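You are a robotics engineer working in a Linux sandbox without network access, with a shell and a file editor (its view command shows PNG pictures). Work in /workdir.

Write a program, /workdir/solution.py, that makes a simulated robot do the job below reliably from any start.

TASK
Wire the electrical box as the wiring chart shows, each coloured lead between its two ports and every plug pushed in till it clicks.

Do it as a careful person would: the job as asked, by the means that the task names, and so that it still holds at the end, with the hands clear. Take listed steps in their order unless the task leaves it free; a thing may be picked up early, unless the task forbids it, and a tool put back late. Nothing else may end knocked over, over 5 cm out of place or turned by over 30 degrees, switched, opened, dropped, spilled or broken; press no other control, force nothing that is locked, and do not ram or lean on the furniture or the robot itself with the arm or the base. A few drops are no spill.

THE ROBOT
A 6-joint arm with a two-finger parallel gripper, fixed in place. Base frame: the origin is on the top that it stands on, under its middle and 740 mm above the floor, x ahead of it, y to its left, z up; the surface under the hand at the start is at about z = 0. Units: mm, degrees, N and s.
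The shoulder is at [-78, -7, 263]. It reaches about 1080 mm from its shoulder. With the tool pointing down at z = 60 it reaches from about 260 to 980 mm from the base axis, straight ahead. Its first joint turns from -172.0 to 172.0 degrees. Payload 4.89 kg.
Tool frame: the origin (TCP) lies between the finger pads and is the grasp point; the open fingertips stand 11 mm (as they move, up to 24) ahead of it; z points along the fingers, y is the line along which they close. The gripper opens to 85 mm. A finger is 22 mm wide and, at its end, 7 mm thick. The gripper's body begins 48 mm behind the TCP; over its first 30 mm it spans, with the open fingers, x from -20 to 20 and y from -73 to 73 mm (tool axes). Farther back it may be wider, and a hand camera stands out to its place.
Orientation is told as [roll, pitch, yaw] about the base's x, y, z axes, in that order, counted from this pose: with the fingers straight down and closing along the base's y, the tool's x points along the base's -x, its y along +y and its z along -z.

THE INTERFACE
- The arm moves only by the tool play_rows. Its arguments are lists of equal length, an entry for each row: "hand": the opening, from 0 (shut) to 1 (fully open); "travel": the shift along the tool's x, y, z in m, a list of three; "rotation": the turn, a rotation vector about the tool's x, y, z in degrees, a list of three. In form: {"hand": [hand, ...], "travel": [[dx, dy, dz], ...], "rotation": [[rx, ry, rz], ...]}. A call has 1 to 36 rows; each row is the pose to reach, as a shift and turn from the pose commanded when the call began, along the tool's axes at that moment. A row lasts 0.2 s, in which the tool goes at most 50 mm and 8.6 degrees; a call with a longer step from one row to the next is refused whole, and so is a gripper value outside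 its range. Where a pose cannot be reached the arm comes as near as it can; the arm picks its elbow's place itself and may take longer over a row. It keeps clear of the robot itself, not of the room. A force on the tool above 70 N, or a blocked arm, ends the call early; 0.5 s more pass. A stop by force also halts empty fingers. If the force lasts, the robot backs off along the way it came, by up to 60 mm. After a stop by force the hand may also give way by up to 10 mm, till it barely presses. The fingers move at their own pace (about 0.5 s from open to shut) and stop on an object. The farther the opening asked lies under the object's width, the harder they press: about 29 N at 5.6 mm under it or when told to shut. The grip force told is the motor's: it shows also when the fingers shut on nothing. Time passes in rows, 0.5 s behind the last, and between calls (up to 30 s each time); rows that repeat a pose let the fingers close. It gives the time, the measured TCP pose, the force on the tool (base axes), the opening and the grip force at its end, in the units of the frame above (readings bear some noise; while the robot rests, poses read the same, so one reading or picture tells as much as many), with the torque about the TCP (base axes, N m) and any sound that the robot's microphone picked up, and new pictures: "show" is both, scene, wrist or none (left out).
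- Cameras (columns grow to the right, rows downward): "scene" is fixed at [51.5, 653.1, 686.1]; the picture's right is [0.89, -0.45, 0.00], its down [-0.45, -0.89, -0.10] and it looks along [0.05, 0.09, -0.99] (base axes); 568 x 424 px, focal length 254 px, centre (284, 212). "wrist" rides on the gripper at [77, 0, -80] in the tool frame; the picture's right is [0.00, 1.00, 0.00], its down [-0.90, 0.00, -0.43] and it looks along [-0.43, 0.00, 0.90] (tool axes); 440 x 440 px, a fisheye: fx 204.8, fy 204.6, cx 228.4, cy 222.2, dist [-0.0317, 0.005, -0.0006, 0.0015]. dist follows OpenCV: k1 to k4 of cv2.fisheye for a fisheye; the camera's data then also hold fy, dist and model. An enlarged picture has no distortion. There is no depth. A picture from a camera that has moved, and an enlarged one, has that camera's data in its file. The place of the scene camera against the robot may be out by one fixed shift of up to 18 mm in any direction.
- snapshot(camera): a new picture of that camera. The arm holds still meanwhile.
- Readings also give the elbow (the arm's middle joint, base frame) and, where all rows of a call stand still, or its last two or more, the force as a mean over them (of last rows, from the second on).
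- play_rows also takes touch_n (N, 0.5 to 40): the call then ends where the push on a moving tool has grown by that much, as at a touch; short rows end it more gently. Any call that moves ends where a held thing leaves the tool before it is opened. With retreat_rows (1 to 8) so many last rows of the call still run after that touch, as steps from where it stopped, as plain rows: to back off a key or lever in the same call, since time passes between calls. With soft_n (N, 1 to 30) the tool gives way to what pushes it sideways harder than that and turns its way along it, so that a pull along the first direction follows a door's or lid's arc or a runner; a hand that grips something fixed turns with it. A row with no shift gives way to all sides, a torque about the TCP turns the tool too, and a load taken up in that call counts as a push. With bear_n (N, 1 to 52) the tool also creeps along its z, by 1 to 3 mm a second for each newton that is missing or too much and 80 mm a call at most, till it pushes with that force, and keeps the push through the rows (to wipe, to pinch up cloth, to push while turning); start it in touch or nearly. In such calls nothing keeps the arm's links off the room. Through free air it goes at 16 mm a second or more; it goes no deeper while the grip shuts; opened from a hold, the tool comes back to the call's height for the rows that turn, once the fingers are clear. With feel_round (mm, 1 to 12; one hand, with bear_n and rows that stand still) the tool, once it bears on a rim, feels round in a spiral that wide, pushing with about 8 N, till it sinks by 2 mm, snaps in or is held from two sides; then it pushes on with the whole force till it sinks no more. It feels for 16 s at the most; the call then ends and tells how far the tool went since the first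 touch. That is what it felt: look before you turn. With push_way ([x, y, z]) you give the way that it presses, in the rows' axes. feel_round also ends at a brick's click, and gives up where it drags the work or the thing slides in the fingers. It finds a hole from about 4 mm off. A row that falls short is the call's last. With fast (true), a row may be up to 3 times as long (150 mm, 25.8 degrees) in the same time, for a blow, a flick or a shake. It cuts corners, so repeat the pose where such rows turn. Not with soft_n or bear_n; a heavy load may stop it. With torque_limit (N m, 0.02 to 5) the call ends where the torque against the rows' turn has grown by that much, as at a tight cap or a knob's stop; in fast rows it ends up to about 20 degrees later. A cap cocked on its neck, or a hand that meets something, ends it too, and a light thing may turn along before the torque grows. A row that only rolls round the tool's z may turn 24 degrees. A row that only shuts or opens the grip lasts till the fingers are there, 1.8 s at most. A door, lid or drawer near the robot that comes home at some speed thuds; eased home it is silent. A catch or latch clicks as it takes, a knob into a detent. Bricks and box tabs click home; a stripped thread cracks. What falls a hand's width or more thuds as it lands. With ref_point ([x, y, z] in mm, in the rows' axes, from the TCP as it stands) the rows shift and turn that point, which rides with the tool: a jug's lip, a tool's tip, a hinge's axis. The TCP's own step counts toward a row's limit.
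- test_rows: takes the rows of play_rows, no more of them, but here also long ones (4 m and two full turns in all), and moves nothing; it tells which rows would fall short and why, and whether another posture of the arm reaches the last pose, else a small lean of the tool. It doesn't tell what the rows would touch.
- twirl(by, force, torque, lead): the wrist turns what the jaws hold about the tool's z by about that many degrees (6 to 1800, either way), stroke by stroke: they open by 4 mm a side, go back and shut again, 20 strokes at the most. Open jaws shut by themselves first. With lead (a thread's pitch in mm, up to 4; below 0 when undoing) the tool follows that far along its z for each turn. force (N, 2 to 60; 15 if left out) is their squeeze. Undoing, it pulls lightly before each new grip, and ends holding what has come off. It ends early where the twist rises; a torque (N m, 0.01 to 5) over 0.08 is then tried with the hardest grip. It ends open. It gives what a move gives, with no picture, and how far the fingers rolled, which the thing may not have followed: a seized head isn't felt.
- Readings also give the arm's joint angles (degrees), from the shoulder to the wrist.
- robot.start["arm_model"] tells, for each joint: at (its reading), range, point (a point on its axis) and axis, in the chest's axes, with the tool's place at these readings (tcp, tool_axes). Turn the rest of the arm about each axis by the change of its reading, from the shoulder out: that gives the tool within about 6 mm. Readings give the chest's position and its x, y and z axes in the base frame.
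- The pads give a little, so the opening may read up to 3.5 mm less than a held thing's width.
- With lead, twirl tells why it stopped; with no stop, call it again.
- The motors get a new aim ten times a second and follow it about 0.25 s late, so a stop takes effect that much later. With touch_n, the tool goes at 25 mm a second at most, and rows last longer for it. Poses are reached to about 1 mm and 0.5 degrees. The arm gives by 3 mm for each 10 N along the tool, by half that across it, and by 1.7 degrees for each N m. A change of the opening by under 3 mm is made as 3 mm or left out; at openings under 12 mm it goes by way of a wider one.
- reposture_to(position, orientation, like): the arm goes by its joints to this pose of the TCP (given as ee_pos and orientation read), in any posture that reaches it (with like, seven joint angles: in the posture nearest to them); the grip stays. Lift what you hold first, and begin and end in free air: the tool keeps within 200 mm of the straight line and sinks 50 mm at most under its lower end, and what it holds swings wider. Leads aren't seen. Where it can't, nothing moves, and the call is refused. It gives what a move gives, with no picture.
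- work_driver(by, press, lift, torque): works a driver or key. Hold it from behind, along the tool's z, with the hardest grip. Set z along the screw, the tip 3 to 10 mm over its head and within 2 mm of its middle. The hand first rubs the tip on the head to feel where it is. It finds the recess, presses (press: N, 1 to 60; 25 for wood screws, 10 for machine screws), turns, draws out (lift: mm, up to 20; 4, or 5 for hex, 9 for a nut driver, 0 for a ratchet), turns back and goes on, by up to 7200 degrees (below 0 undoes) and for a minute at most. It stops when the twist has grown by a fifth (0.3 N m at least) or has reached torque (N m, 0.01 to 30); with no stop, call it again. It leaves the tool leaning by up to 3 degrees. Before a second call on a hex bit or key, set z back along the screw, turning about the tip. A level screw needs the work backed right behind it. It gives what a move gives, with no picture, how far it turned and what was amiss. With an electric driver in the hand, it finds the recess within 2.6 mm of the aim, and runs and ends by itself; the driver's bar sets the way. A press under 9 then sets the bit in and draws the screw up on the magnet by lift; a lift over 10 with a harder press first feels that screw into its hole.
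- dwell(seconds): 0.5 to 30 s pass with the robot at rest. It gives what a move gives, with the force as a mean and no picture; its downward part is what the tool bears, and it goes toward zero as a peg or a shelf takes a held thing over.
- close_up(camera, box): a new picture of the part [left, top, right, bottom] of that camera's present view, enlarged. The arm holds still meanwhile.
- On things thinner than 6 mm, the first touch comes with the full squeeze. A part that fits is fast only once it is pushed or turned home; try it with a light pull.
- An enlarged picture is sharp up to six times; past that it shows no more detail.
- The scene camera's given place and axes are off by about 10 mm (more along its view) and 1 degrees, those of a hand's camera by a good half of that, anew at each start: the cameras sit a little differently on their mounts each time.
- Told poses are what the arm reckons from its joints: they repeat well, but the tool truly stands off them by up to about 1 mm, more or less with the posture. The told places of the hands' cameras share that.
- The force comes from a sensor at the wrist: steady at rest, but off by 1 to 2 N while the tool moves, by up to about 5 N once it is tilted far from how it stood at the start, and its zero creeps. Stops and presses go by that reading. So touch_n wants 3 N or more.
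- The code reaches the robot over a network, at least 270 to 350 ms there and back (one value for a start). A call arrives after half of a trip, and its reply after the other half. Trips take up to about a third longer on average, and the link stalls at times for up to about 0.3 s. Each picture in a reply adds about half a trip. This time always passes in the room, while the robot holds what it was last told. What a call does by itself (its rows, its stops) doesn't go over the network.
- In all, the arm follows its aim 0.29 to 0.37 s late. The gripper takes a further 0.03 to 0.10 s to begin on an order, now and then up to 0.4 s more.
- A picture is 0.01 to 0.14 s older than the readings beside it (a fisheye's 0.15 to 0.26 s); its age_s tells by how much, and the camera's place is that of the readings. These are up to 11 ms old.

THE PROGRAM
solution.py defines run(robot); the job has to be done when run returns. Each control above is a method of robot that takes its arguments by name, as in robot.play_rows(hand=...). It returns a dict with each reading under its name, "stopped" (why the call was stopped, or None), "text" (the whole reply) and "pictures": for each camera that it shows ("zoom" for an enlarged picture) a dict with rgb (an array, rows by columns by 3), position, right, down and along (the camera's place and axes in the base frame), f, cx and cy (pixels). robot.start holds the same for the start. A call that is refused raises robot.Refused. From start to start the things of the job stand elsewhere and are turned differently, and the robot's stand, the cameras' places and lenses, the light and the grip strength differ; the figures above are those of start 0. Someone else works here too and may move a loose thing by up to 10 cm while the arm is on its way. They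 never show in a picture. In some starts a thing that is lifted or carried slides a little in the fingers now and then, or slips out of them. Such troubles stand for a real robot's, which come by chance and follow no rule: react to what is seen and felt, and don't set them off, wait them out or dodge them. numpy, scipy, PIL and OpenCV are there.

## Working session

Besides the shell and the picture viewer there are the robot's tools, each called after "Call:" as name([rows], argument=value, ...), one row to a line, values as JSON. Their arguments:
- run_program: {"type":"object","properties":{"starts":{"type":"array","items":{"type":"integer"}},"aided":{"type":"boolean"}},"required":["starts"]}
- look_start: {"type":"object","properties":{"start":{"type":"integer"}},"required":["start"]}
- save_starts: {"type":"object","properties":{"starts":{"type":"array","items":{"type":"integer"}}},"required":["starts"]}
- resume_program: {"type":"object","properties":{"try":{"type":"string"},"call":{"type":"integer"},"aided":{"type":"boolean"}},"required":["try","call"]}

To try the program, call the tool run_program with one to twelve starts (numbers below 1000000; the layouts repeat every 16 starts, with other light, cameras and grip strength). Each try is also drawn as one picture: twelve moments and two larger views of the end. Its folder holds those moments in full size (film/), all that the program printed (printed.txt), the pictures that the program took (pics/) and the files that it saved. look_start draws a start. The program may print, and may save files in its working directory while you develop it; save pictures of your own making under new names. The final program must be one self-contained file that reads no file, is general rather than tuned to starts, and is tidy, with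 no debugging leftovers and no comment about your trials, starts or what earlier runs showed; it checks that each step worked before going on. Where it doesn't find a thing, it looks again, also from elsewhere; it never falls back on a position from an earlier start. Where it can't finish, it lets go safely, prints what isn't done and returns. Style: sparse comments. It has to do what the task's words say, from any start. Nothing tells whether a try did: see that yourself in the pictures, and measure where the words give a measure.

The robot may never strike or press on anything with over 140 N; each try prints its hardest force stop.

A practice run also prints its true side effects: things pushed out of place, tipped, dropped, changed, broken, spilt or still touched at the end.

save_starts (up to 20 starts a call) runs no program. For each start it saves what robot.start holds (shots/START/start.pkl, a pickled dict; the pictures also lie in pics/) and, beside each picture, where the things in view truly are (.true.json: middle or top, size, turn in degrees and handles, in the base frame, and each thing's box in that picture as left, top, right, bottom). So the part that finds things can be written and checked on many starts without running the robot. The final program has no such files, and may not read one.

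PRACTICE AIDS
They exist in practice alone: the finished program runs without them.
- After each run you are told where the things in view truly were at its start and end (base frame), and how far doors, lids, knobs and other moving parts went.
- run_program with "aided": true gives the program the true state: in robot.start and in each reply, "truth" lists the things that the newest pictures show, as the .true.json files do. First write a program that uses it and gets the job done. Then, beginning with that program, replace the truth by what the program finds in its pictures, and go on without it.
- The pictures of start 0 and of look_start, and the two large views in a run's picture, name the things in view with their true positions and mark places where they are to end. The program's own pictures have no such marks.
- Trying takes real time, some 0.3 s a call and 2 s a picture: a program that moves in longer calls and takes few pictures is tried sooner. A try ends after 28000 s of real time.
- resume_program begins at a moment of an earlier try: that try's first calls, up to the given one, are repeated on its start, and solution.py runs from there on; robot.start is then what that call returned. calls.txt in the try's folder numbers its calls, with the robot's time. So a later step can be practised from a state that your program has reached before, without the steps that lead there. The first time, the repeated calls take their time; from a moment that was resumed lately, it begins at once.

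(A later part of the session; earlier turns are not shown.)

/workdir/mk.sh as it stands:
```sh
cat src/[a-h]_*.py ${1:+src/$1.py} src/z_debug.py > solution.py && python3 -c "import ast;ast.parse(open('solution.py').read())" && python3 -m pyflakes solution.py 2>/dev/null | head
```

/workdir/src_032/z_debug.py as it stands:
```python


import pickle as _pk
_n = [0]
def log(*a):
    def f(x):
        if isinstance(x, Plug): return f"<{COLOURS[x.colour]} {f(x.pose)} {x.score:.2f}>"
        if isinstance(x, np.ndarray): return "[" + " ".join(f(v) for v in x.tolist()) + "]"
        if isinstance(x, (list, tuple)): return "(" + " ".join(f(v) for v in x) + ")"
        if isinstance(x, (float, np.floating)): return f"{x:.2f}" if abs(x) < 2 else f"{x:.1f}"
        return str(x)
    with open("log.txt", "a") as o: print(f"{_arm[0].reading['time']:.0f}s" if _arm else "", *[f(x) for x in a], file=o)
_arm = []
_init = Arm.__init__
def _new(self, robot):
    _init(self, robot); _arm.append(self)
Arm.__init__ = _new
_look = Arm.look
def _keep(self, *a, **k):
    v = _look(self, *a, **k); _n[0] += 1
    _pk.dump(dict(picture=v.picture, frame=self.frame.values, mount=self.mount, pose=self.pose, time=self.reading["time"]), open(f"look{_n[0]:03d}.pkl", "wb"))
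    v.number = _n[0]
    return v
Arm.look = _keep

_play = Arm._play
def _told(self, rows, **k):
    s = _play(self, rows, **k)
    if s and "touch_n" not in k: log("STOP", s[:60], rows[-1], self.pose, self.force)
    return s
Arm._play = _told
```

```bash
cd /workdir; sh mk.sh; mkdir -p src_038b; cp src/* src_038b/; sed -n 300,422p src/g_job.py
```

```text
        for port, sight in self.port_sights(self.tried):
            plug = Plug(int(np.argwhere(self.wiring == port)[0, 0]), plug_at(port, SEATED))
            shown = sight.view.sample(plug.points(TOP_FACE), sight.mask(plug.colour)).mean()
            hole = hole_response(sight.view, PORTS[port], 2, 2, 4)[0].max()
            there = shown > 0.3 and hole < 0.75
            if not there and port in self.seated or there and (shown < 0.6 or hole > 0.55): log("GONE" if not there else "doubt", port, shown, hole, sight.view.number)
            self.note(port, plug.colour if there else None)

    def gauge(self):
        """Looks down on the plugs; returns those that stand out of their ports, by port."""
        proud = dict(self.seated)
        for vantage in (0, 1):
            self.visit(GAUGE_POSES, vantage)
            fits = {port: fit_plug(self.seated[port], [sight], (2.5, 0.5, 0, 1.5, 0, 0), (2.0, 1.0, 0.5))
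                    for port, sight in self.port_sights(self.seated)}
            log("gauge", *[f"{port}:{fit.place[0] - SEATED:.1f}/{fit.heading:.1f}/{fit.score:.2f}" for port, fit in sorted(fits.items())])
            usual = np.median([fit.place[0] for fit in fits.values()])
            proud = {port: fits[port] for port in proud if fits[port].place[0] < usual - 0.55 and self.presses[port] < 2}
            if not proud:
                break
        return proud

    def survey(self, vantage):
        self.visit(SURVEY_POSES, vantage)
        reach = 470 if vantage == 0 else 540
        spans = [(135, reach), (-165, 165), (-reach, -135)]
        sights = [self.hand.look(np.array([[x, y, 0] for x in (TABLE_EDGE, 50) for y in span])) for span in spans]
        wanted = [len(self.open_ports(colour)) for colour in range(len(COLOURS))]
        self.table = Table(sights, spans, wanted, list(self.seated.values()), self.furniture,
                           lambda plug: 0.15 * self.tries_at(plug.colour, plug.place))
        log("survey", sights[0].view.number, *self.table.plugs)

    def curl(self, plug):
        """The side to which the cord bends from this plug: 1 for its left, -1 for its right."""
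        other = self.table.partner(plug)
        return self.far if other is None else math.copysign(1, (other.place - plug.place) @ plug.axes[:, 1])

    def laying_costs(self):
        """By loose lead and side of its curl, what laying it next and the rest after it would cross and cover."""
        table, loose = self.table, frozenset(colour for colour in range(len(COLOURS)) if self.anchor(colour) is None)
        crossed, covered, handles = {}, {}, {}
        for colour, side in itertools.product(loose, (-1, 1)):
            cord = LAID_CORD * [1, side] + [0, PORTS[self.wiring[colour, 0], 1]]
            crossed[colour, side] = {other: ramp(table.litter([other], cord, 24), 0.2, 1.5) for other in loose}
            covered[colour, side] = table.beside(band(cord, 4) | band(cord[:2], 30), 26)
            handles[colour, side] = {plug for plug in table.plugs if plug.colour == colour and self.curl(plug) == side}
        against = np.interp(self.far * PORTS[self.wiring[:, 0], 1], (-160, -32), (2.5, 7.0))
        over = {(colour, other): self.burden(colour, [other]) for colour in loose for other in loose}

        def laying(colour, side, left, barred):
            left = left - {colour}
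            barred = frozenset(plug for plug in barred | covered[colour, side] if plug.colour in left)
            return against[colour] * (side != self.far) + 2.5 * sum(crossed[colour, side][other] for other in left) + rest(left, barred)

        @functools.cache
        def rest(left, barred):
            return min((laying(colour, side, left, barred) + 10 * (handles[colour, side] <= barred) + CROSSING * sum(over[colour, other] for other in left)
                        for colour in left for side in (-1, 1)), default=0.0)
        barred = table.beside(table.masks[[colour for colour in range(len(COLOURS)) if colour not in loose]].any(0), 22)
        costs = {key: laying(*key, loose, barred) for key in crossed}
        return {key: cost - min(costs.values()) for key, cost in costs.items()}

    def direct(self, plug, grasp, port):
        """Whether a grasp serves to push the plug home, with no long way round for the wrist."""
        if plug.on_side or grasp not in PLUGGING_GRASPS or grasp.lean[0] and (grasp.low > 2 or abs(plug.upright[4]) > 5):
            return False
        grip = grasp.local(plug, True)
        swing = self.arm.unwound(grasp.pose(plug))[3] - self.arm.unwound(compose(plug_at(port, SEATED), grip))[3]
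        return abs(swing) < 200 and self.hand.suits(port, grip)

    def grasps(self, plug, sight, port):
        """The clear grasps of a plug as (cost, grasp, approach), best first; needing a second pick costs more."""
        around = surroundings(plug, sight, self.table.others(plug), [other.colour for other in self.seated.values()])
        costs = np.array([grasp.cost(self.direct(plug, grasp, port)) + grasp.obstruction(plug, around)
                          + 0.5 * self.attempts[plug.colour][grasp.lean] + HOPELESS * (plug.on_side and abs(grasp.lean[1]) > 20)
                          for grasp in GRASPS])
        for k in np.argsort(costs)[:150]:
            offset = self.hand.approach(GRASPS[k].pose(plug))
            if offset is not None:
                yield costs[k], GRASPS[k], offset

    def on_top(self, colour):
        self.laid[colour] = self.laid.max() + 1

    def burden(self, colour, others):
        """How many of the other leads lie over this one: those laid later; for untouched leads, the pictures tell."""
        def lead(other):
            seen = 0 if self.laid[colour] and self.laid[other] else self.table.breaks(colour, other) - self.table.breaks(other, colour)
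            return seen or self.laid[other] - self.laid[colour]
        return sum(lead(other) > 0 for other in others if other != colour and self.table.meet(colour, other))

    def in_lane(self, plug):
        """Whether a loose lead lies stretched out already, with this plug in front of its port."""
        other = self.table.partner(plug)
        aside = abs(plug.place[1] - PORTS[self.wiring[plug.colour, 0], 1])
        return other is not None and other.place[0] < min(-190, plug.place[0] - 60) and aside < 40 and abs(wrap(plug.heading)) < 35

    def due(self):
        """The next port of each lead that is to be filled now; plugs in the upper row would bar the hand from the lower."""
        ports = {colour: self.open_ports(colour)[0] for colour in range(len(COLOURS))
                 if self.open_ports(colour) and self.attempts[colour]["all"] < PATIENCE}
        return {colour: port for colour, port in ports.items() if port < 6} or ports

    def choose(self, due):
        """The lead that is best worked on next, and its plug to take; without a plug, its cord is to be taken."""
        laying, options = self.laying_costs(), []
        for colour, port in due.items():
            costs = [(TUG + 3 * self.attempts[colour]["tug"] + laying.get((colour, self.far), 0) + 4 * (port < 6), None)]
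            for plug in [plug for plug in self.table.plugs if plug.colour == colour]:
                cost = next(self.grasps(plug, self.table.sight_of(plug), port), (HOPELESS,))[0] + 3 * max(0, 0.8 - plug.score)
                if cost + 3 * self.tries_at(plug.colour, plug.place) < HOPELESS:
                    cost += 3 * self.tries_at(plug.colour, plug.place) + (-4 if self.in_lane(plug) else laying.get((colour, self.curl(plug)), 0))
                    costs.append((cost - 2 * (port > 5) * ramp(plug.place[0], -210, -160), plug))
            cost, plug = min(costs, key=lambda pair: pair[0])
            cost += CROSSING * (1 + (port > 5)) * self.burden(colour, due) + 0.4 * self.attempts[colour]["all"]
            if port < 6:
                cost += 0.4 * sum(0 < self.far * (PORTS[other, 1] - PORTS[port, 1]) < 130 for other in due.values())
            options.append((cost, colour, plug))
        log("costs", [(COLOURS[c], cost, self.burden(c, due), "tug" * (p is None)) for cost, c, p in options])
        return min(options, key=lambda option: option[0])[1:]

    def examine(self, plug):
        """Looks at a plug from nearby."""
```

Call:
run_program(starts=[128,129,130,131,132,133,134,135,136,137,138,139])

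```text
start 128: the program ran to its end; ended at 755 s after 454 calls; force stops 0; side effects: none; picture: runs/042_start128/film.png
truly, at the start (base frame, mm): green lead middle [95.0, 807.0, 3.0]; green plug middle [192.0, 818.0, 7.0], turned -82.0 degrees; green plug middle [199.0, 766.0, 7.0], turned -82.0 degrees; red lead middle [-41.0, 712.0, 3.0]; red plug middle [38.0, 783.0, 7.0], turned -62.0 degrees; red plug middle [63.0, 737.0, 7.0], turned -62.0 degrees; orange lead middle [72.0, 682.0, 3.0]; orange plug middle [174.0, 715.0, 7.0], turned -86.0 degrees; orange plug middle [178.0, 663.0, 7.0], turned -86.0 degrees; yellow lead middle [82.0, 548.0, 3.0]; yellow plug middle [189.0, 553.0, 7.0], turned -102.0 degrees; yellow plug middle [179.0, 502.0, 7.0], turned -101.0 degrees; blue lead middle [31.0, 446.0, 3.0]; blue plug middle [138.0, 457.0, 7.0], turned -98.0 degrees; blue plug middle [131.0, 406.0, 7.0], turned -98.0 degrees; white lead middle [-32.0, 356.0, 3.0]
truly, at the end (base frame, mm): green lead middle [131.0, 523.0, 50.0]; green plug middle [209.0, 440.0, 40.0], turned -90.0 degrees; green plug middle [209.0, 562.0, 106.0], turned -90.0 degrees; red lead middle [112.0, 751.0, 50.0]; red plug middle [209.0, 790.0, 106.0], turned -90.0 degrees; red plug middle [209.0, 696.0, 40.0], turned -90.0 degrees; orange lead middle [123.0, 443.0, 46.0]; orange plug middle [209.0, 410.0, 106.0], turned -90.0 degrees; orange plug middle [209.0, 504.0, 40.0], turned -90.0 degrees; yellow lead middle [116.0, 692.0, 48.0]; yellow plug middle [209.0, 760.0, 40.0], turned -90.0 degrees; yellow plug middle [209.0, 638.0, 106.0], turned -90.0 degrees; blue lead middle [118.0, 649.0, 47.0]; blue plug middle [209.0, 714.0, 106.0], turned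 -90.0 degrees; blue plug middle [209.0, 568.0, 40.0], turned -90.0 degrees; white lead middle [128.0, 548.0, 46.0]
All six leads are plugged in as the chart shows.

start 129: the program ran to its end; ended at 778 s after 449 calls; force stops 0; side effects: none; picture: runs/042_start129/film.png
truly, at the start (base frame, mm): green lead middle [350.0, -298.0, 3.0]; green plug middle [299.0, -204.0, 7.0], turned 15.0 degrees; green plug middle [349.0, -191.0, 7.0], turned 15.0 degrees; red lead middle [502.0, -349.0, 3.0]; red plug middle [419.0, -281.0, 7.0], turned 37.0 degrees; red plug middle [461.0, -250.0, 7.0], turned 37.0 degrees; orange lead middle [583.0, -235.0, 3.0]; orange plug middle [559.0, -131.0, 7.0], turned -1.0 degrees; orange plug middle [611.0, -132.0, 7.0], turned -1.0 degrees; yellow lead middle [711.0, -193.0, 3.0]; yellow plug middle [728.0, -128.0, 7.0], turned 15.0 degrees; yellow plug middle [778.0, -115.0, 7.0], turned 15.0 degrees; blue lead middle [769.0, -300.0, 3.0]; blue plug middle [738.0, -197.0, 7.0], turned 3.0 degrees; blue plug middle [790.0, -194.0, 7.0], turned 3.0 degrees; white lead middle [879.0, -341.0, 3.0]
truly, at the end (base frame, mm): green lead middle [685.0, -173.0, 46.0]; green plug middle [760.0, -91.0, 40.0], turned 0.0 degrees; green plug middle [638.0, -91.0, 106.0], turned 0.0 degrees; red lead middle [446.0, -179.0, 51.0]; red plug middle [504.0, -91.0, 40.0], turned 0.0 degrees; red plug middle [410.0, -91.0, 106.0], turned 0.0 degrees; orange lead middle [752.0, -186.0, 47.0]; orange plug middle [696.0, -91.0, 40.0], turned 0.0 degrees; orange plug middle [790.0, -91.0, 106.0], turned 0.0 degrees; yellow lead middle [472.0, -170.0, 56.0]; yellow plug middle [440.0, -91.0, 40.0], turned 0.0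 degrees; yellow plug middle [562.0, -91.0, 106.0], turned 0.0 degrees; blue lead middle [548.0, -173.0, 47.0]; blue plug middle [632.0, -91.0, 40.0], turned 0.0 degrees; blue plug middle [486.0, -91.0, 106.0], turned 0.0 degrees; white lead middle [647.0, -183.0, 49.0]
All six leads are plugged in as the chart shows.

start 130: the program ran to its end; ended at 1258 s after 902 calls; force stops 1, the hardest at 70 N; side effects: none; picture: runs/042_start130/film.png
truly, at the start (base frame, mm): green lead middle [941.0, -114.0, 3.0]; green plug middle [997.0, -206.0, 7.0], turned -163.0 degrees; green plug middle [947.0, -221.0, 7.0], turned -163.0 degrees; red lead middle [839.0, -72.0, 3.0]; red plug middle [896.0, -162.0, 7.0], turned -162.0 degrees; red plug middle [847.0, -178.0, 7.0], turned -162.0 degrees; orange lead middle [745.0, -70.0, 3.0]; orange plug middle [791.0, -167.0, 7.0], turned -168.0 degrees; orange plug middle [740.0, -177.0, 7.0], turned -168.0 degrees; yellow lead middle [567.0, -74.0, 3.0]; yellow plug middle [593.0, -178.0, 7.0], turned 180.0 degrees; yellow plug middle [541.0, -178.0, 7.0], turned 180.0 degrees; blue lead middle [321.0, -71.0, 3.0]; blue plug middle [354.0, -173.0, 7.0], turned -176.0 degrees; blue plug middle [302.0, -177.0, 7.0], turned -176.0 degrees; white lead middle [233.0, -126.0, 3.0]
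truly, at the end (base frame, mm): green lead middle [504.0, -112.0, 56.0]; green plug middle [562.0, -209.0, 106.0], turned 180.0 degrees; green plug middle [440.0, -209.0, 40.0], turned 180.0 degrees; red lead middle [738.0, -109.0, 61.0]; red plug middle [790.0, -209.0, 106.0], turned -180.0 degrees; red plug middle [696.0, -209.0, 40.0], turned -180.0 degrees; orange lead middle [462.0, -123.0, 51.0]; orange plug middle [410.0, -209.0, 106.0], turned 180.0 degrees; orange plug middle [504.0, -209.0, 40.0], turned -180.0 degrees; yellow lead middle [697.0, -124.0, 52.0]; yellow plug middle [638.0, -209.0, 106.0], turned 180.0 degrees; yellow plug middle [760.0, -209.0, 40.0], turned -180.0 degrees; blue lead middle [647.0, -115.0, 52.0]; blue plug middle [714.0, -209.0, 106.0], turned 180.0 degrees; blue plug middle [568.0, -209.0, 40.0], turned 180.0 degrees; white lead middle [540.0, -160.0, 53.0]
All six leads are plugged in as the chart shows.

start 131: the program ran to its end; ended at 832 s after 502 calls; force stops 0; side effects: none; picture: runs/042_start131/film.png
truly, at the start (base frame, mm): green lead middle [913.0, -106.0, 3.0]; green plug middle [872.0, -206.0, 7.0], turned 144.0 degrees; green plug middle [830.0, -175.0, 7.0], turned 144.0 degrees; red lead middle [831.0, 21.0, 3.0]; red plug middle [811.0, -84.0, 7.0], turned 155.0 degrees; red plug middle [764.0, -62.0, 7.0], turned 155.0 degrees; orange lead middle [716.0, -39.0, 3.0]; orange plug middle [738.0, -144.0, 7.0], turned 178.0 degrees; orange plug middle [686.0, -142.0, 7.0], turned 178.0 degrees; yellow lead middle [565.0, -8.0, 3.0]; yellow plug middle [587.0, -113.0, 7.0], turned 178.0 degrees; yellow plug middle [535.0, -111.0, 7.0], turned 178.0 degrees; blue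 lead middle [310.0, -76.0, 3.0]; blue plug middle [392.0, -146.0, 7.0], turned -145.0 degrees; blue plug middle [349.0, -176.0, 7.0], turned -145.0 degrees; white lead middle [188.0, -131.0, 3.0]
truly, at the end (base frame, mm): green lead middle [509.0, -115.0, 48.0]; green plug middle [562.0, -209.0, 106.0], turned -180.0 degrees; green plug middle [440.0, -209.0, 40.0], turned 180.0 degrees; red lead middle [752.0, -114.0, 48.0]; red plug middle [790.0, -209.0, 106.0], turned -180.0 degrees; red plug middle [696.0, -209.0, 40.0], turned 180.0 degrees; orange lead middle [444.0, -121.0, 49.0]; orange plug middle [410.0, -209.0, 106.0], turned -180.0 degrees; orange plug middle [504.0, -209.0, 40.0], turned -180.0 degrees; yellow lead middle [686.0, -127.0, 47.0]; yellow plug middle [638.0, -209.0, 106.0], turned -180.0 degrees; yellow plug middle [760.0, -209.0, 40.0], turned -180.0 degrees; blue lead middle [630.0, -114.0, 73.0]; blue plug middle [714.0, -209.0, 106.0], turned -180.0 degrees; blue plug middle [568.0, -209.0, 40.0], turned -180.0 degrees; white lead middle [566.0, -124.0, 62.0]
All six leads are plugged in as the chart shows.

start 132: the program ran to its end; ended at 1084 s after 651 calls; force stops 0; side effects: none; picture: runs/042_start132/film.png
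truly, at the start (base frame, mm): green lead middle [364.0, 85.0, 4.0]; green plug middle [306.0, 177.0, 7.0], turned 16.0 degrees; green plug middle [356.0, 191.0, 7.0], turned 16.0 degrees; red lead middle [401.0, 10.0, 3.0]; red plug middle [369.0, 113.0, 7.0], turned 3.0 degrees; red plug middle [421.0, 115.0, 7.0], turned 3.0 degrees; orange lead middle [535.0, -19.0, 3.0]; orange plug middle [496.0, 80.0, 7.0], turned 7.0 degrees; orange plug middle [548.0, 87.0, 7.0], turned 7.0 degrees; yellow lead middle [843.0, 15.0, 3.0]; yellow plug middle [805.0, 115.0, 7.0], turned 7.0 degrees; yellow plug middle [856.0, 121.0, 7.0], turned 7.0 degrees; blue lead middle [781.0, -85.0, 3.0]; blue plug middle [797.0, 21.0, 7.0], turned -22.0 degrees; blue plug middle [845.0, 1.0, 7.0], turned -22.0 degrees; white lead middle [989.0, 59.0, 3.0]
truly, at the end (base frame, mm): green lead middle [745.0, 75.0, 50.0]; green plug middle [810.0, 159.0, 40.0], turned 0.0 degrees; green plug middle [688.0, 159.0, 106.0], turned 0.0 degrees; red lead middle [495.0, 72.0, 47.0]; red plug middle [554.0, 159.0, 40.0], turned 0.0 degrees; red plug middle [460.0, 159.0, 106.0], turned 0.0 degrees; orange lead middle [788.0, 59.0, 62.0]; orange plug middle [746.0, 159.0, 40.0], turned 0.0 degrees; orange plug middle [840.0, 159.0, 106.0], turned 0.0 degrees; yellow lead middle [558.0, 66.0, 47.0]; yellow plug middle [490.0, 159.0, 40.0], turned 0.0 degrees; yellow plug middle [612.0, 159.0, 106.0], turned 0.0 degrees; blue lead middle [600.0, 76.0, 48.0]; blue plug middle [682.0, 159.0, 40.0], turned 0.0 degrees; blue plug middle [536.0, 159.0, 106.0], turned 0.0 degrees; white lead middle [697.0, 66.0, 50.0]
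All six leads are plugged in as the chart shows.

start 133: the program ran to its end; ended at 21 s after 9 calls; force stops 0; side effects: none; picture: runs/042_start133/film.png
truly, at the start (base frame, mm): green lead middle [978.0, -83.0, 3.0]; green plug middle [1014.0, -184.0, 7.0], turned -175.0 degrees; green plug middle [962.0, -189.0, 7.0], turned -175.0 degrees; red lead middle [776.0, -67.0, 3.0]; red plug middle [810.0, -143.0, 7.0], turned -145.0 degrees; red plug middle [767.0, -173.0, 7.0], turned -145.0 degrees; orange lead middle [723.0, 7.0, 3.0]; orange plug middle [760.0, -93.0, 7.0], turned -173.0 degrees; orange plug middle [709.0, -99.0, 7.0], turned -173.0 degrees; yellow lead middle [571.0, 2.0, 3.0]; yellow plug middle [649.0, -71.0, 7.0], turned -147.0 degrees; yellow plug middle [605.0, -99.0, 7.0], turned -147.0 degrees; blue lead middle [427.0, 21.0, 3.0]; blue plug middle [477.0, -65.0, 7.0], turned -170.0 degrees; blue plug middle [428.0, -94.0, 7.0], turned -170.0 degrees; white lead middle [408.0, 20.0, 6.0]
truly, at the end (base frame, mm): green lead middle [978.0, -83.0, 3.0]; green plug middle [1014.0, -184.0, 7.0], turned -175.0 degrees; green plug middle [962.0, -189.0, 7.0], turned -175.0 degrees; red lead middle [776.0, -67.0, 3.0]; red plug middle [810.0, -143.0, 7.0], turned -145.0 degrees; red plug middle [767.0, -173.0, 7.0], turned -145.0 degrees; orange lead middle [723.0, 7.0, 3.0]; orange plug middle [760.0, -93.0, 7.0], turned -173.0 degrees; orange plug middle [709.0, -99.0, 7.0], turned -173.0 degrees; yellow lead middle [571.0, 2.0, 3.0]; yellow plug middle [649.0, -71.0, 7.0], turned -147.0 degrees; yellow plug middle [605.0, -99.0, 7.0], turned -147.0 degrees; blue lead middle [427.0, 21.0, 3.0];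 blue plug middle [477.0, -65.0, 7.0], turned -170.0 degrees; blue plug middle [428.0, -94.0, 7.0], turned -170.0 degrees; white lead middle [408.0, 20.0, 6.0]
Stopped: the box was not found
Not done: no lead is plugged in.

start 134: the program ran to its end; ended at 844 s after 480 calls; force stops 0; side effects: none; picture: runs/042_start134/film.png
truly, at the start (base frame, mm): green lead middle [309.0, 60.0, 3.0]; green plug middle [318.0, 167.0, 7.0], turned -19.0 degrees; green plug middle [367.0, 150.0, 7.0], turned -19.0 degrees; red lead middle [494.0, -37.0, 3.0]; red plug middle [425.0, 46.0, 7.0], turned 26.0 degrees; red plug middle [472.0, 68.0, 7.0], turned 26.0 degrees; orange lead middle [582.0, 17.0, 3.0]; orange plug middle [592.0, 123.0, 7.0], turned -19.0 degrees; orange plug middle [641.0, 106.0, 7.0], turned -19.0 degrees; yellow lead middle [741.0, -22.0, 3.0]; yellow plug middle [704.0, 78.0, 7.0], turned 6.0 degrees; yellow plug middle [755.0, 84.0, 7.0], turned 6.0 degrees; blue lead middle [889.0, -39.0, 3.0]; blue plug middle [825.0, 47.0, 7.0], turned 23.0 degrees; blue plug middle [873.0, 67.0, 7.0], turned 23.0 degrees; white lead middle [888.0, 58.0, 4.0]
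truly, at the end (base frame, mm): green lead middle [745.0, 74.0, 50.0]; green plug middle [810.0, 159.0, 40.0], turned 0.0 degrees; green plug middle [688.0, 159.0, 106.0], turned 0.0 degrees; red lead middle [494.0, 72.0, 50.0]; red plug middle [554.0, 159.0, 40.0], turned 0.0 degrees; red plug middle [460.0, 159.0, 106.0], turned 0.0 degrees; orange lead middle [787.0, 60.0, 61.0]; orange plug middle [746.0, 159.0, 40.0], turned 0.0 degrees; orange plug middle [840.0, 159.0, 106.0], turned 0.0 degrees; yellow lead middle [565.0, 76.0, 45.0]; yellow plug middle [612.0, 159.0, 106.0], turned 0.0 degrees; yellow plug middle [490.0, 159.0, 40.0], turned 0.0 degrees; blue lead middle [597.0, 79.0, 46.0]; blue plug middle [682.0, 159.0, 40.0], turned 0.0 degrees; blue plug middle [536.0, 159.0, 106.0], turned 0.0 degrees; white lead middle [700.0, 78.0, 47.0]
All six leads are plugged in as the chart shows.

start 135: the program ran to its end; ended at 780 s after 445 calls; force stops 0; side effects: none; picture: runs/042_start135/film.png
truly, at the start (base frame, mm): green lead middle [-71.0, 869.0, 3.0]; green plug middle [21.0, 925.0, 7.0], turned -73.0 degrees; green plug middle [36.0, 875.0, 7.0], turned -73.0 degrees; red lead middle [84.0, 722.0, 11.0]; red plug middle [188.0, 712.0, 7.0], turned -108.0 degrees; red plug middle [172.0, 663.0, 7.0], turned -108.0 degrees; orange lead middle [0.0, 746.0, 3.0]; orange plug middle [107.0, 749.0, 7.0], turned -103.0 degrees; orange plug middle [96.0, 698.0, 7.0], turned -103.0 degrees; yellow lead middle [50.0, 474.0, 3.0]; yellow plug middle [128.0, 547.0, 7.0], turned -61.0 degrees; yellow plug middle [154.0, 501.0, 7.0], turned -61.0 degrees; blue lead middle [-52.0, 400.0, 3.0]; blue plug middle [27.0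, 473.0, 7.0], turned -61.0 degrees; blue plug middle [52.0, 428.0, 7.0], turned -61.0 degrees; white lead middle [-4.0, 322.0, 3.0]
truly, at the end (base frame, mm): green lead middle [116.0, 509.0, 46.0]; green plug middle [209.0, 562.0, 106.0], turned -90.0 degrees; green plug middle [209.0, 440.0, 40.0], turned -90.0 degrees; red lead middle [109.0, 747.0, 63.0]; red plug middle [209.0, 790.0, 106.0], turned -90.0 degrees; red plug middle [209.0, 696.0, 40.0], turned -90.0 degrees; orange lead middle [121.0, 449.0, 49.0]; orange plug middle [209.0, 410.0, 106.0], turned -90.0 degrees; orange plug middle [209.0, 504.0, 40.0], turned -90.0 degrees; yellow lead middle [111.0, 699.0, 59.0]; yellow plug middle [209.0, 760.0, 40.0], turned -90.0 degrees; yellow plug middle [209.0, 638.0, 106.0], turned -90.0 degrees; blue lead middle [115.0, 629.0, 70.0]; blue plug middle [209.0, 714.0, 106.0], turned -90.0 degrees; blue plug middle [209.0, 568.0, 40.0], turned -90.0 degrees; white lead middle [124.0, 567.0, 63.0]
All six leads are plugged in as the chart shows.

start 136: the program ran to its end; ended at 970 s after 595 calls; force stops 0; side effects: none; picture: runs/042_start136/film.png
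truly, at the start (base frame, mm): green lead middle [53.0, 857.0, 3.0]; green plug middle [147.0, 909.0, 7.0], turned -76.0 degrees; green plug middle [160.0, 858.0, 7.0], turned -76.0 degrees; red lead middle [-19.0, 781.0, 3.0]; red plug middle [88.0, 797.0, 7.0], turned -96.0 degrees; red plug middle [82.0, 745.0, 7.0], turned -96.0 degrees; orange lead middle [89.0, 573.0, 3.0]; orange plug middle [195.0, 566.0, 7.0], turned -106.0 degrees; orange plug middle [181.0, 516.0, 7.0], turned -106.0 degrees; yellow lead middle [101.0, 448.0, 4.0]; yellow plug middle [195.0, 435.0, 7.0], turned -115.0 degrees; yellow plug middle [173.0, 387.0, 7.0], turned -115.0 degrees; blue lead middle [-41.0, 523.0, 3.0]; blue plug middle [66.0, 536.0, 7.0], turned -97.0 degrees; blue plug middle [60.0, 485.0, 7.0], turned -97.0 degrees; white lead middle [-83.0, 395.0, 3.0]
truly, at the end (base frame, mm): green lead middle [112.0, 500.0, 57.0]; green plug middle [209.0, 562.0, 106.0], turned -90.0 degrees; green plug middle [209.0, 440.0, 40.0], turned -90.0 degrees; red lead middle [111.0, 740.0, 54.0]; red plug middle [209.0, 790.0, 106.0], turned -90.0 degrees; red plug middle [209.0, 696.0, 40.0], turned -90.0 degrees; orange lead middle [121.0, 457.0, 51.0]; orange plug middle [209.0, 410.0, 106.0], turned -90.0 degrees; orange plug middle [209.0, 504.0, 40.0], turned -90.0 degrees; yellow lead middle [130.0, 698.0, 59.0]; yellow plug middle [209.0, 638.0, 106.0], turned -90.0 degrees; yellow plug middle [209.0, 760.0, 40.0], turned -90.0 degrees; blue lead middle [113.0, 631.0, 68.0]; blue plug middle [209.0, 714.0, 106.0], turned -90.0 degrees; blue plug middle [209.0, 568.0, 40.0], turned -90.0 degrees; white lead middle [124.0, 567.0, 61.0]
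All six leads are plugged in as the chart shows.

start 137: the program ran to its end; ended at 900 s after 604 calls; force stops 0; side effects: none; picture: runs/042_start137/film.png
truly, at the start (base frame, mm): green lead middle [581.0, 489.0, 3.0]; green plug middle [662.0, 422.0, 7.0], turned -139.0 degrees; green plug middle [623.0, 388.0, 7.0], turned -139.0 degrees; red lead middle [476.0, 576.0, 3.0]; red plug middle [534.0, 485.0, 7.0], turned -162.0 degrees; red plug middle [484.0, 469.0, 7.0], turned -162.0 degrees; orange lead middle [418.0, 374.0, 3.0]; orange plug middle [525.0, 368.0, 7.0], turned -107.0 degrees; orange plug middle [509.0, 319.0, 7.0], turned -107.0 degrees; yellow lead middle [330.0, 229.0, 3.0]; yellow plug middle [407.0, 155.0, 7.0], turned -148.0 degrees; yellow plug middle [363.0, 127.0, 7.0], turned -148.0 degrees; blue lead middle [406.0, 278.0, 3.0]; blue plug middle [509.0, 247.0, 7.0], turned -121.0 degrees; blue plug middle [482.0, 202.0, 7.0], turned -121.0 degrees; white lead middle [118.0, 280.0, 2.0]
truly, at the end (base frame, mm): green lead middle [410.0, 238.0, 52.0]; green plug middle [424.0, 128.0, 40.0], turned -135.0 degrees; green plug middle [510.0, 214.0, 106.0], turned -135.0 degrees; red lead middle [577.0, 416.0, 47.0]; red plug middle [671.0, 375.0, 106.0], turned -135.0 degrees; red plug middle [605.0, 309.0, 40.0], turned -135.0 degrees; orange lead middle [366.0, 196.0, 47.0]; orange plug middle [402.0, 106.0, 106.0], turned -135.0 degrees; orange plug middle [469.0, 173.0, 40.0], turned -135.0 degrees; yellow lead middle [539.0, 363.0, 49.0]; yellow plug middle [564.0, 268.0, 106.0], turned -135.0 degrees; yellow plug middle [650.0, 354.0, 40.0], turned -135.0 degrees; blue lead middle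 [490.0, 327.0, 76.0]; blue plug middle [618.0, 322.0, 106.0], turned -135.0 degrees; blue plug middle [514.0, 218.0, 40.0], turned -135.0 degrees; white lead middle [452.0, 276.0, 62.0]
All six leads are plugged in as the chart shows.

start 138: the program ran to its end; ended at 3208 s after 2043 calls; force stops 0; side effects: none; picture: runs/042_start138/film.png
truly, at the start (base frame, mm): green lead middle [557.0, -617.0, 3.0]; green plug middle [509.0, -713.0, 7.0], turned 140.0 degrees; green plug middle [470.0, -679.0, 7.0], turned 140.0 degrees; red lead middle [632.0, -415.0, 3.0]; red plug middle [571.0, -503.0, 7.0], turned 131.0 degrees; red plug middle [537.0, -463.0, 7.0], turned 131.0 degrees; orange lead middle [522.0, -501.0, 3.0]; orange plug middle [478.0, -601.0, 7.0], turned 136.0 degrees; orange plug middle [440.0, -565.0, 7.0], turned 136.0 degrees; yellow lead middle [377.0, -399.0, 3.0]; yellow plug middle [327.0, -493.0, 7.0], turned 138.0 degrees; yellow plug middle [288.0, -459.0, 7.0], turned 138.0 degrees; blue lead middle [255.0, -306.0, 3.0]; blue plug middle [208.0, -388.0, 7.0], turned 153.0 degrees; blue plug middle [161.0, -365.0, 7.0], turned 153.0 degrees; white lead middle [333.0, -160.0, 3.0]
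truly, at the end (base frame, mm): green lead middle [434.0, -408.0, 10.0]; green plug middle [509.0, -514.0, 9.0], turned -83.0 degrees; green plug middle [374.0, -499.0, 9.0], turned 68.0 degrees; red lead middle [412.0, -294.0, 10.0]; red plug middle [309.0, -261.0, 10.0], turned -104.0 degrees; red plug middle [317.0, -357.0, 7.0], turned -72.0 degrees; orange lead middle [395.0, -422.0, 10.0]; orange plug middle [522.0, -495.0, 7.0], turned -141.0 degrees; orange plug middle [280.0, -504.0, 40.0], turned 135.0 degrees; yellow lead middle [464.0, -576.0, 43.0]; yellow plug middle [374.0, -599.0, 105.0], turned 135.0 degrees; yellow plug middle [461.0, -685.0, 40.0], turned 135.0 degrees; blue lead middle [400.0, -429.0, 20.0]; blue plug middle [377.0, -356.0, 14.0], turned 168.0 degrees; blue plug middle [325.0, -550.0, 40.0], turned 135.0 degrees; white lead middle [442.0, -474.0, 28.0]
Not done: red in 2, red in COMP, orange in ALARM, green in 6, green in VALVE, blue in FAN, white in FLOW

start 139: the program ran to its end; ended at 963 s after 594 calls; force stops 0; side effects: none; picture: runs/042_start139/film.png
truly, at the start (base frame, mm): green lead middle [624.0, -752.0, 3.0]; green plug middle [533.0, -809.0, 7.0], turned 108.0 degrees; green plug middle [516.0, -760.0, 7.0], turned 108.0 degrees; red lead middle [528.0, -660.0, 3.0]; red plug middle [444.0, -726.0, 7.0], turned 114.0 degrees; red plug middle [423.0, -679.0, 7.0], turned 114.0 degrees; orange lead middle [397.0, -516.0, 3.0]; orange plug middle [396.0, -624.0, 7.0], turned 164.0 degrees; orange plug middle [343.0, -608.0, 7.0], turned 165.0 degrees; yellow lead middle [411.0, -501.0, 6.0]; yellow plug middle [313.0, -544.0, 7.0], turned 99.0 degrees; yellow plug middle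 [304.0, -492.0, 7.0], turned 100.0 degrees; blue lead middle [267.0, -334.0, 3.0]; blue plug middle [225.0, -433.0, 7.0], turned 142.0 degrees; blue plug middle [183.0, -401.0, 7.0], turned 144.0 degrees; white lead middle [289.0, -248.0, 4.0]
truly, at the end (base frame, mm): green lead middle [275.0, -432.0, 59.0]; green plug middle [250.0, -545.0, 106.0], turned 135.0 degrees; green plug middle [163.0, -459.0, 40.0], turned 135.0 degrees; red lead middle [445.0, -599.0, 61.0]; red plug middle [411.0, -707.0, 106.0], turned 135.0 degrees; red plug middle [345.0, -640.0, 40.0], turned 135.0 degrees; orange lead middle [238.0, -408.0, 53.0]; orange plug middle [142.0, -438.0, 106.0], turned 135.0 degrees; orange plug middle [209.0, -504.0, 40.0], turned 135.0 degrees; yellow lead middle [404.0, -580.0, 51.0]; yellow plug middle [304.0, -599.0, 106.0], turned 135.0 degrees; yellow plug middle [390.0, -685.0, 40.0], turned 135.0 degrees; blue lead middle [376.0, -539.0, 52.0]; blue plug middle [357.0, -653.0, 106.0], turned 135.0 degrees; blue plug middle [254.0, -550.0, 40.0], turned 135.0 degrees; white lead middle [304.0, -476.0, 53.0]
All six leads are plugged in as the chart shows.
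```

```bash
cd /workdir; python3 rep.py 042; cat src/c_bench.py; ls runs/042_start133 runs/042_start133/pics; cat runs/042_start133/calls.txt; cat runs/042_start133/log.txt
```

```text
042_start128 |0y=0|1b=3|2o=4|3r=1|4w=2|5g=5|6g=9|7o=11|8b=7|9r=6|10y=8|11w=10 OK
042_start129 |0b=3|1r=1|2y=0|3o=4|4w=2|5g=5|6y=8|7o=11|8g=9|9w=10|10r=6|11b=7 OK
042_start130 |0r=1|1g~|2g=5|3o finger|4y=0|5b~|6b=3|7w~|8w covered|9w covered|12TUGw|15TUGo|16o STOPF SLID NOTIN~|17o=4|20TUGw|21w finger|22w finger|23w finger|24w=2|25y=8|26w=10|27o=11|28r=6|29b~|30b=7|31g=9 OK
042_start131 |0o=4|1r=1|2y=0|3g=5|4w~|5w=2|6b~|7b=3|8r=6|9y=8|10g=9|11w=10|12b=7|13o=11 OK
042_start132 |0b=3|1o=4|2w=2|3r=1|4g~|5g~|6g STOPR~|7y=0|8g~|9g~|12TUGg|13g=5|14y=8|15g=9|16r=6|17w=10|19o~|20o=11|21b=7 OK
042_start133  STOPR STOPR STOPR STOPR STOPR STOPR FAIL
042_start134 |0y=0|1o=4|2r=1|3w=2|4b=3|5g~|6g=5|7g=9|8o=11|9b=7|10w=10|11r=6|12y=8 OK
042_start135 |0y=0|1r=1|2b=3|3o=4|4g=5|5w=2|6g=9|7w=10|8o=11|9b=7|10r=6|11y=8 OK
042_start136 |0r=1|1y=0|2b=3|3g=5|4w=2|5o~|6o=4|7o=11|8g NOTIN~|9w SLID NOTIN~|10g=9|11w=10|12b=7|13y=8|14r=6 OK
042_start137 |0r=1|1y=0|2b=3|3o=4|4w=2|5g=5|6w=10|9TUGy|10r=6|11y=8|14TUGg|15g~|16g=9|17o=11|18b=7 OK
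042_start138 |0y=0|1o=4|2w=2|3b=3|4g~|5g=5|6r~ nohold|10r~|11r~|12r~|13r~|14r~|15r~|16r~|17r~|18r~|19r~|20g noclose|21g~|22g~|23g~|24b~|25y=8|26b~|27b~|28g~|29g~|30g=9|33TUGb|34b~|35b~|36b~|37b~|38b~|39b~ GONE3|40b=3 GONE4 GONE5 GONE9|41g~|42g~|43g~|44g~|45g~|46g~|47g~|48g~|49g~|50g nocarry|51g~|52g~|53b~|54b SLID NOTIN~|55b~|56b STOPR~|57b~|58b~|59b~|60b~ GONE3|61b=3|62b~|63b STOPR~|64b moved|66b moved|67b finger|70TUGo stopped in row 10:|73TUGb stopped in row 9:|76TUGo stopped in row 10:|79TUGb|80b covered|82b covered|84b covered FAIL
042_start139 |0y=0|1o=4|2r~|3r=1|4w=2|6b covered|9TUGb|10b~|11b=3|12g~|13g=5|14o=11|15y=8|16r=6|17g=9|18b=7|19w=10 OK


# ---------------------------------------------------------------- finding the bench and the ports

def mat_frames(pictures):
    """Likely bench frames, best first, from the dark mat on the table and the blue wall behind it."""
    cell, n = 6.0, 220
    points = grid([-n * cell, -n * cell, 0], [cell, 0, 0], [0, cell, 0], 2 * n + 1, 2 * n + 1)
    layers = []
    for picture, mount in pictures:
        view = View(picture, Frame(), mount)
        rgb, seen = view.sample(points).astype(np.float32) + 4, view.sees(points)
        grey = seen & (rgb.min(2) > 0.67 * rgb.max(2)) & (rgb.max(2) > 45)
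        blue = seen & (rgb[..., 2] > 1.5 * rgb[..., 0])
        layers.append(np.dstack([np.log(rgb.mean(2)), grey, blue]).astype(np.float32))
    deep, wide = (int(round(half / cell)) for half in MAT_HALF)
    found = []
    for heading in np.arange(0, 180, 2.0):
        spin = cv2.getRotationMatrix2D((n, n), heading, 1)
        score, wall = 0, 0
        for layer in layers:
            light, grey, blue = np.moveaxis(cv2.warpAffine(layer, spin, layer.shape[:2]), 2, 0)
            wall = wall + blue
            for axis, half, span, weight in ((1, deep, (3, 2 * wide), 1.0), (0, wide, (2 * deep, 3), 0.6)):
                rise = np.roll(light, -2, axis) - np.roll(light, 2, axis)
                rise *= (np.roll(grey, -2, axis) > 0.9) & (np.roll(grey, 2, axis) > 0.9)
                for side in (1, -1):
                    edge = cv2.boxFilter(np.clip((side * rise - 0.15) / 0.25, 0, 1), -1, span)
                    score = score + weight * np.roll(edge, -side * half, axis)
        v, u = np.unravel_index(np.argmax(score), score.shape)
        band = wall[max(v - wide, 0):v + wide]
        facing = heading if band[:, u + 85:u + 130].sum() >= band[:, max(u - 130, 0):max(u - 85, 0)].sum() else heading - 180
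        found.append((score[v, u], turn([heading, 0, 0]) @ [(u - n) * cell, (v - n) * cell, 0], facing))
    _, middle, heading = max(found, key=lambda f: f[0])
    return [Frame(*(middle - MAT_MIDDLE * ahead(h)), wrap(h)) for h in (heading, heading + 180)]


def hole_response(view, middle, half_y, half_z, scale):
    """How much each place of the port face around a point looks like a dark hole in a light frame."""
    y, z = np.meshgrid(np.arange(-10 * scale, 10 * scale + 1), np.arange(-8 * scale, 8 * scale + 1))
    hole = np.clip(6.2 * scale - abs(y) + 0.5, 0, 1) * np.clip(4.2 * scale - abs(z) + 0.5, 0, 1)
    pattern = cv2.GaussianBlur((1 - hole).astype(np.float32), (0, 0), 0.4 * scale)
    points = grid(middle + [0, -half_y - 10, -half_z - 8], [0, 1 / scale, 0], [0, 0, 1 / scale],
                  2 * (half_y + 10) * scale + 1, 2 * (half_z + 8) * scale + 1)
    face = view.sample(points, view.rgb.astype(np.float32).mean(2))
    response = cv2.matchTemplate(face, pattern, cv2.TM_CCOEFF_NORMED)
    inner = points[8 * scale:-8 * scale, 10 * scale:-10 * scale]
    return response * view.sees(inner, 6), inner


def first_ports(view):
    """Matches the holes in a wide picture to the pattern of ports: {port: pixel}."""
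    response, points = hole_response(view, np.array([0, 0, 70.0]), 330, 110, 2)
    peaks = points[(response > 0.72) & (response == cv2.dilate(response, np.ones((21, 21))))][:80]
    holes, model = peaks[:, 1] + 1j * peaks[:, 2], PORTS[:, 1] + 1j * PORTS[:, 2]
    best, best_score = {}, 7.0
    for (a, b), (i, j) in itertools.product(itertools.permutations(holes, 2), ((0, 4), (1, 5), (1, 4), (7, 10))):
        scale = (b - a) / (model[j] - model[i])
        if not 0.75 < abs(scale) < 1.3 or abs(np.angle(scale)) > 0.25:
            continue
        gaps = np.abs((a + scale * (model - model[i]))[:, None] - holes)
        score = np.sum(np.clip(1.3 - gaps.min(1) / 8, 0, 1))
        if score > best_score:
            best_score = score
            best = {k: view.project(peaks[gaps[k].argmin()]) for k in range(12) if gaps[k].min() < 8}
    return best


def port_pixels(view, reach):
    """The exact pixel of each port that shows within reach (mm) of where it is expected."""
    found = {}
    for k in np.flatnonzero(view.sees(PORTS, 10)):
        response, points = hole_response(view, PORTS[k], reach, reach, 4)
        v, u = np.unravel_index(np.argmax(response), response.shape)
        if response[v, u] > 0.88 and 0 < v < response.shape[0] - 1 and 0 < u < response.shape[1] - 1:
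            fine = [0.5 * (a - c) / (a - 2 * b + c) for a, b, c in (response[v, u - 1:u + 2], response[v - 1:v + 2, u])]
            found[k] = view.project(points[v, u] + np.array([0, *fine]) / 4)
    return found


def adjust(sightings, frame, mount):
    """The bench frame and the camera's mount that best explain all sightings of the ports."""
    def residuals(values):
        errors = [View(picture, Frame(*values[:4]), values[4:]).project(PORTS[list(found)]) - list(found.values())
                  for picture, found in sightings if found]
        return np.concatenate([np.concatenate(errors).ravel(), values[2:3] / 3, values[4:7] / 30, values[7:] / 2])
    fit = least_squares(residuals, np.concatenate([frame.values, mount]), loss="soft_l1", f_scale=0.5)
    return Frame(*fit.x[:4]), fit.x[4:], float(np.sqrt(np.mean(fit.fun ** 2)))


FURNITURE = (Block((0, -248, 0), (75, 248, 168)), Block((75, -230, 0), (150, 230, 120)),
             Block((345, -900, 0), (400, 900, 1000)))
CHART_ROOM = Block((-110, -260, -300), (230, 235, 3), (20, -480, 95, -5, 58, 0))
CALIBRATION_POSES = ((-170, 0, 200, 0, 35, 0), (-110, 90, 140, 0, 45, 0), (-110, 50, 150, -35, 35, 0),
                     (-110, 0, 230, 0, 5, 0), (-110, -60, 150, 35, 35, 0), (-110, -90, 140, 0, 45, 0),
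                     (-90, 0, 110, 0, 35, 0), (-130, 60, 120, 180, -55, 0), (-130, -60, 120, 180, -55, 0))


def find_box(arm):
    """Finds the box from afar, then looks at its ports from several sides to calibrate the camera."""
    pictures = [(picture, None) for picture in arm.robot.start["pictures"].values()]
    for attempt in range(3):
        for frame in mat_frames(pictures):
            arm.frame = frame
            high = pose_at([-200, (0, 120, -120)[attempt], 350], 0, 10)
            if arm.follow([raised(arm.pose, 360), high], opening=FULL_OPEN, rest=1):
                continue
            view = arm.look(PORTS, 30)
            sightings = [(view.picture, first_ports(view))]
            if sightings[0][1]:
                arm.frame, arm.mount, _ = adjust(sightings, arm.frame, arm.mount)
                arm.solids = [*FURNITURE, CHART_ROOM]
                if calibrate(arm, sightings):
                    return
            pictures = pictures[-2:] + [(arm.snapshot().picture, None)]
        pictures.append((arm.robot.snapshot(camera="scene")["pictures"]["scene"], None))
    raise Trouble("the box was not found")


def calibrate(arm, sightings):
    for pose in np.array(CALIBRATION_POSES, float):
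        if not arm.travel(pose, FULL_OPEN, heights=(0, 230)):
            continue
        facing = pose[1] - pose[0] * math.tan(math.radians(pose[3]))
        view = arm.look(PORTS[np.abs(PORTS[:, 1] - facing) < min(200, 40 + 0.8 * pose[2])], 10)
        sightings.append((view.picture, port_pixels(view, 12)))
        arm.frame, arm.mount, _ = adjust(sightings, arm.frame, arm.mount)
    sightings = [(picture, port_pixels(View(picture, arm.frame, arm.mount), 3)) for picture, _ in sightings]
    if sum(len(found) >= 4 for _, found in sightings) < 4:
        return False
    arm.frame, arm.mount, error = adjust(sightings, arm.frame, arm.mount)
    log("CAL", arm.frame.values, arm.mount, error)
    return error < 0.8
runs/042_start133:
calls.txt
film
film.png
log.txt
pics
printed.txt
solution.py

runs/042_start133/pics:
000_scene.json
000_scene.png
000_wrist.json
000_wrist.png
004_scene.json
004_scene.png
007_scene.json
007_scene.png
011_scene.json
011_scene.png
1 5.9 s play_rows
2 9.6 s play_rows
3 10.0 s snapshot
4 13.1 s play_rows
5 14.3 s play_rows
6 14.7 s snapshot
7 18.5 s play_rows
8 19.8 s play_rows
9 20.1 s snapshot
6s STOP out of reach [-200.0 0.00 350.0 0.00 10.0 0.00] [-222.2 -18.3 349.2 3.1 9.6 0.30] [-0.40 -0.50 0.30]
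10s STOP out of reach [-180.3 3.9 352.1 -37.8 9.9 0.06] [-145.3 11.9 355.6 -103.0 9.9 -0.20] [0.10 0.10 -0.10]
13s STOP out of reach [-200.0 120.0 350.0 0.00 10.0 0.00] [-312.0 -267.4 355.2 80.6 10.0 -0.20] [0.13 -0.49 -0.30]
14s STOP out of reach [-200.0 120.0 350.0 0.00 10.0 0.00] [-18.6 267.4 355.3 -98.6 10.1 -0.20] [-0.01 0.10 -0.20]
18s STOP out of reach [-200.0 -120.0 350.0 -0.00 10.0 0.00] [-309.9 -265.9 355.3 80.4 10.5 0.00] [0.75 -0.65 0.10]
20s STOP out of reach [-200.0 -120.0 350.0 0.00 10.0 0.00] [-20.5 264.6 355.2 -99.2 10.7 -0.29] [0.16 0.51 -0.30]
```

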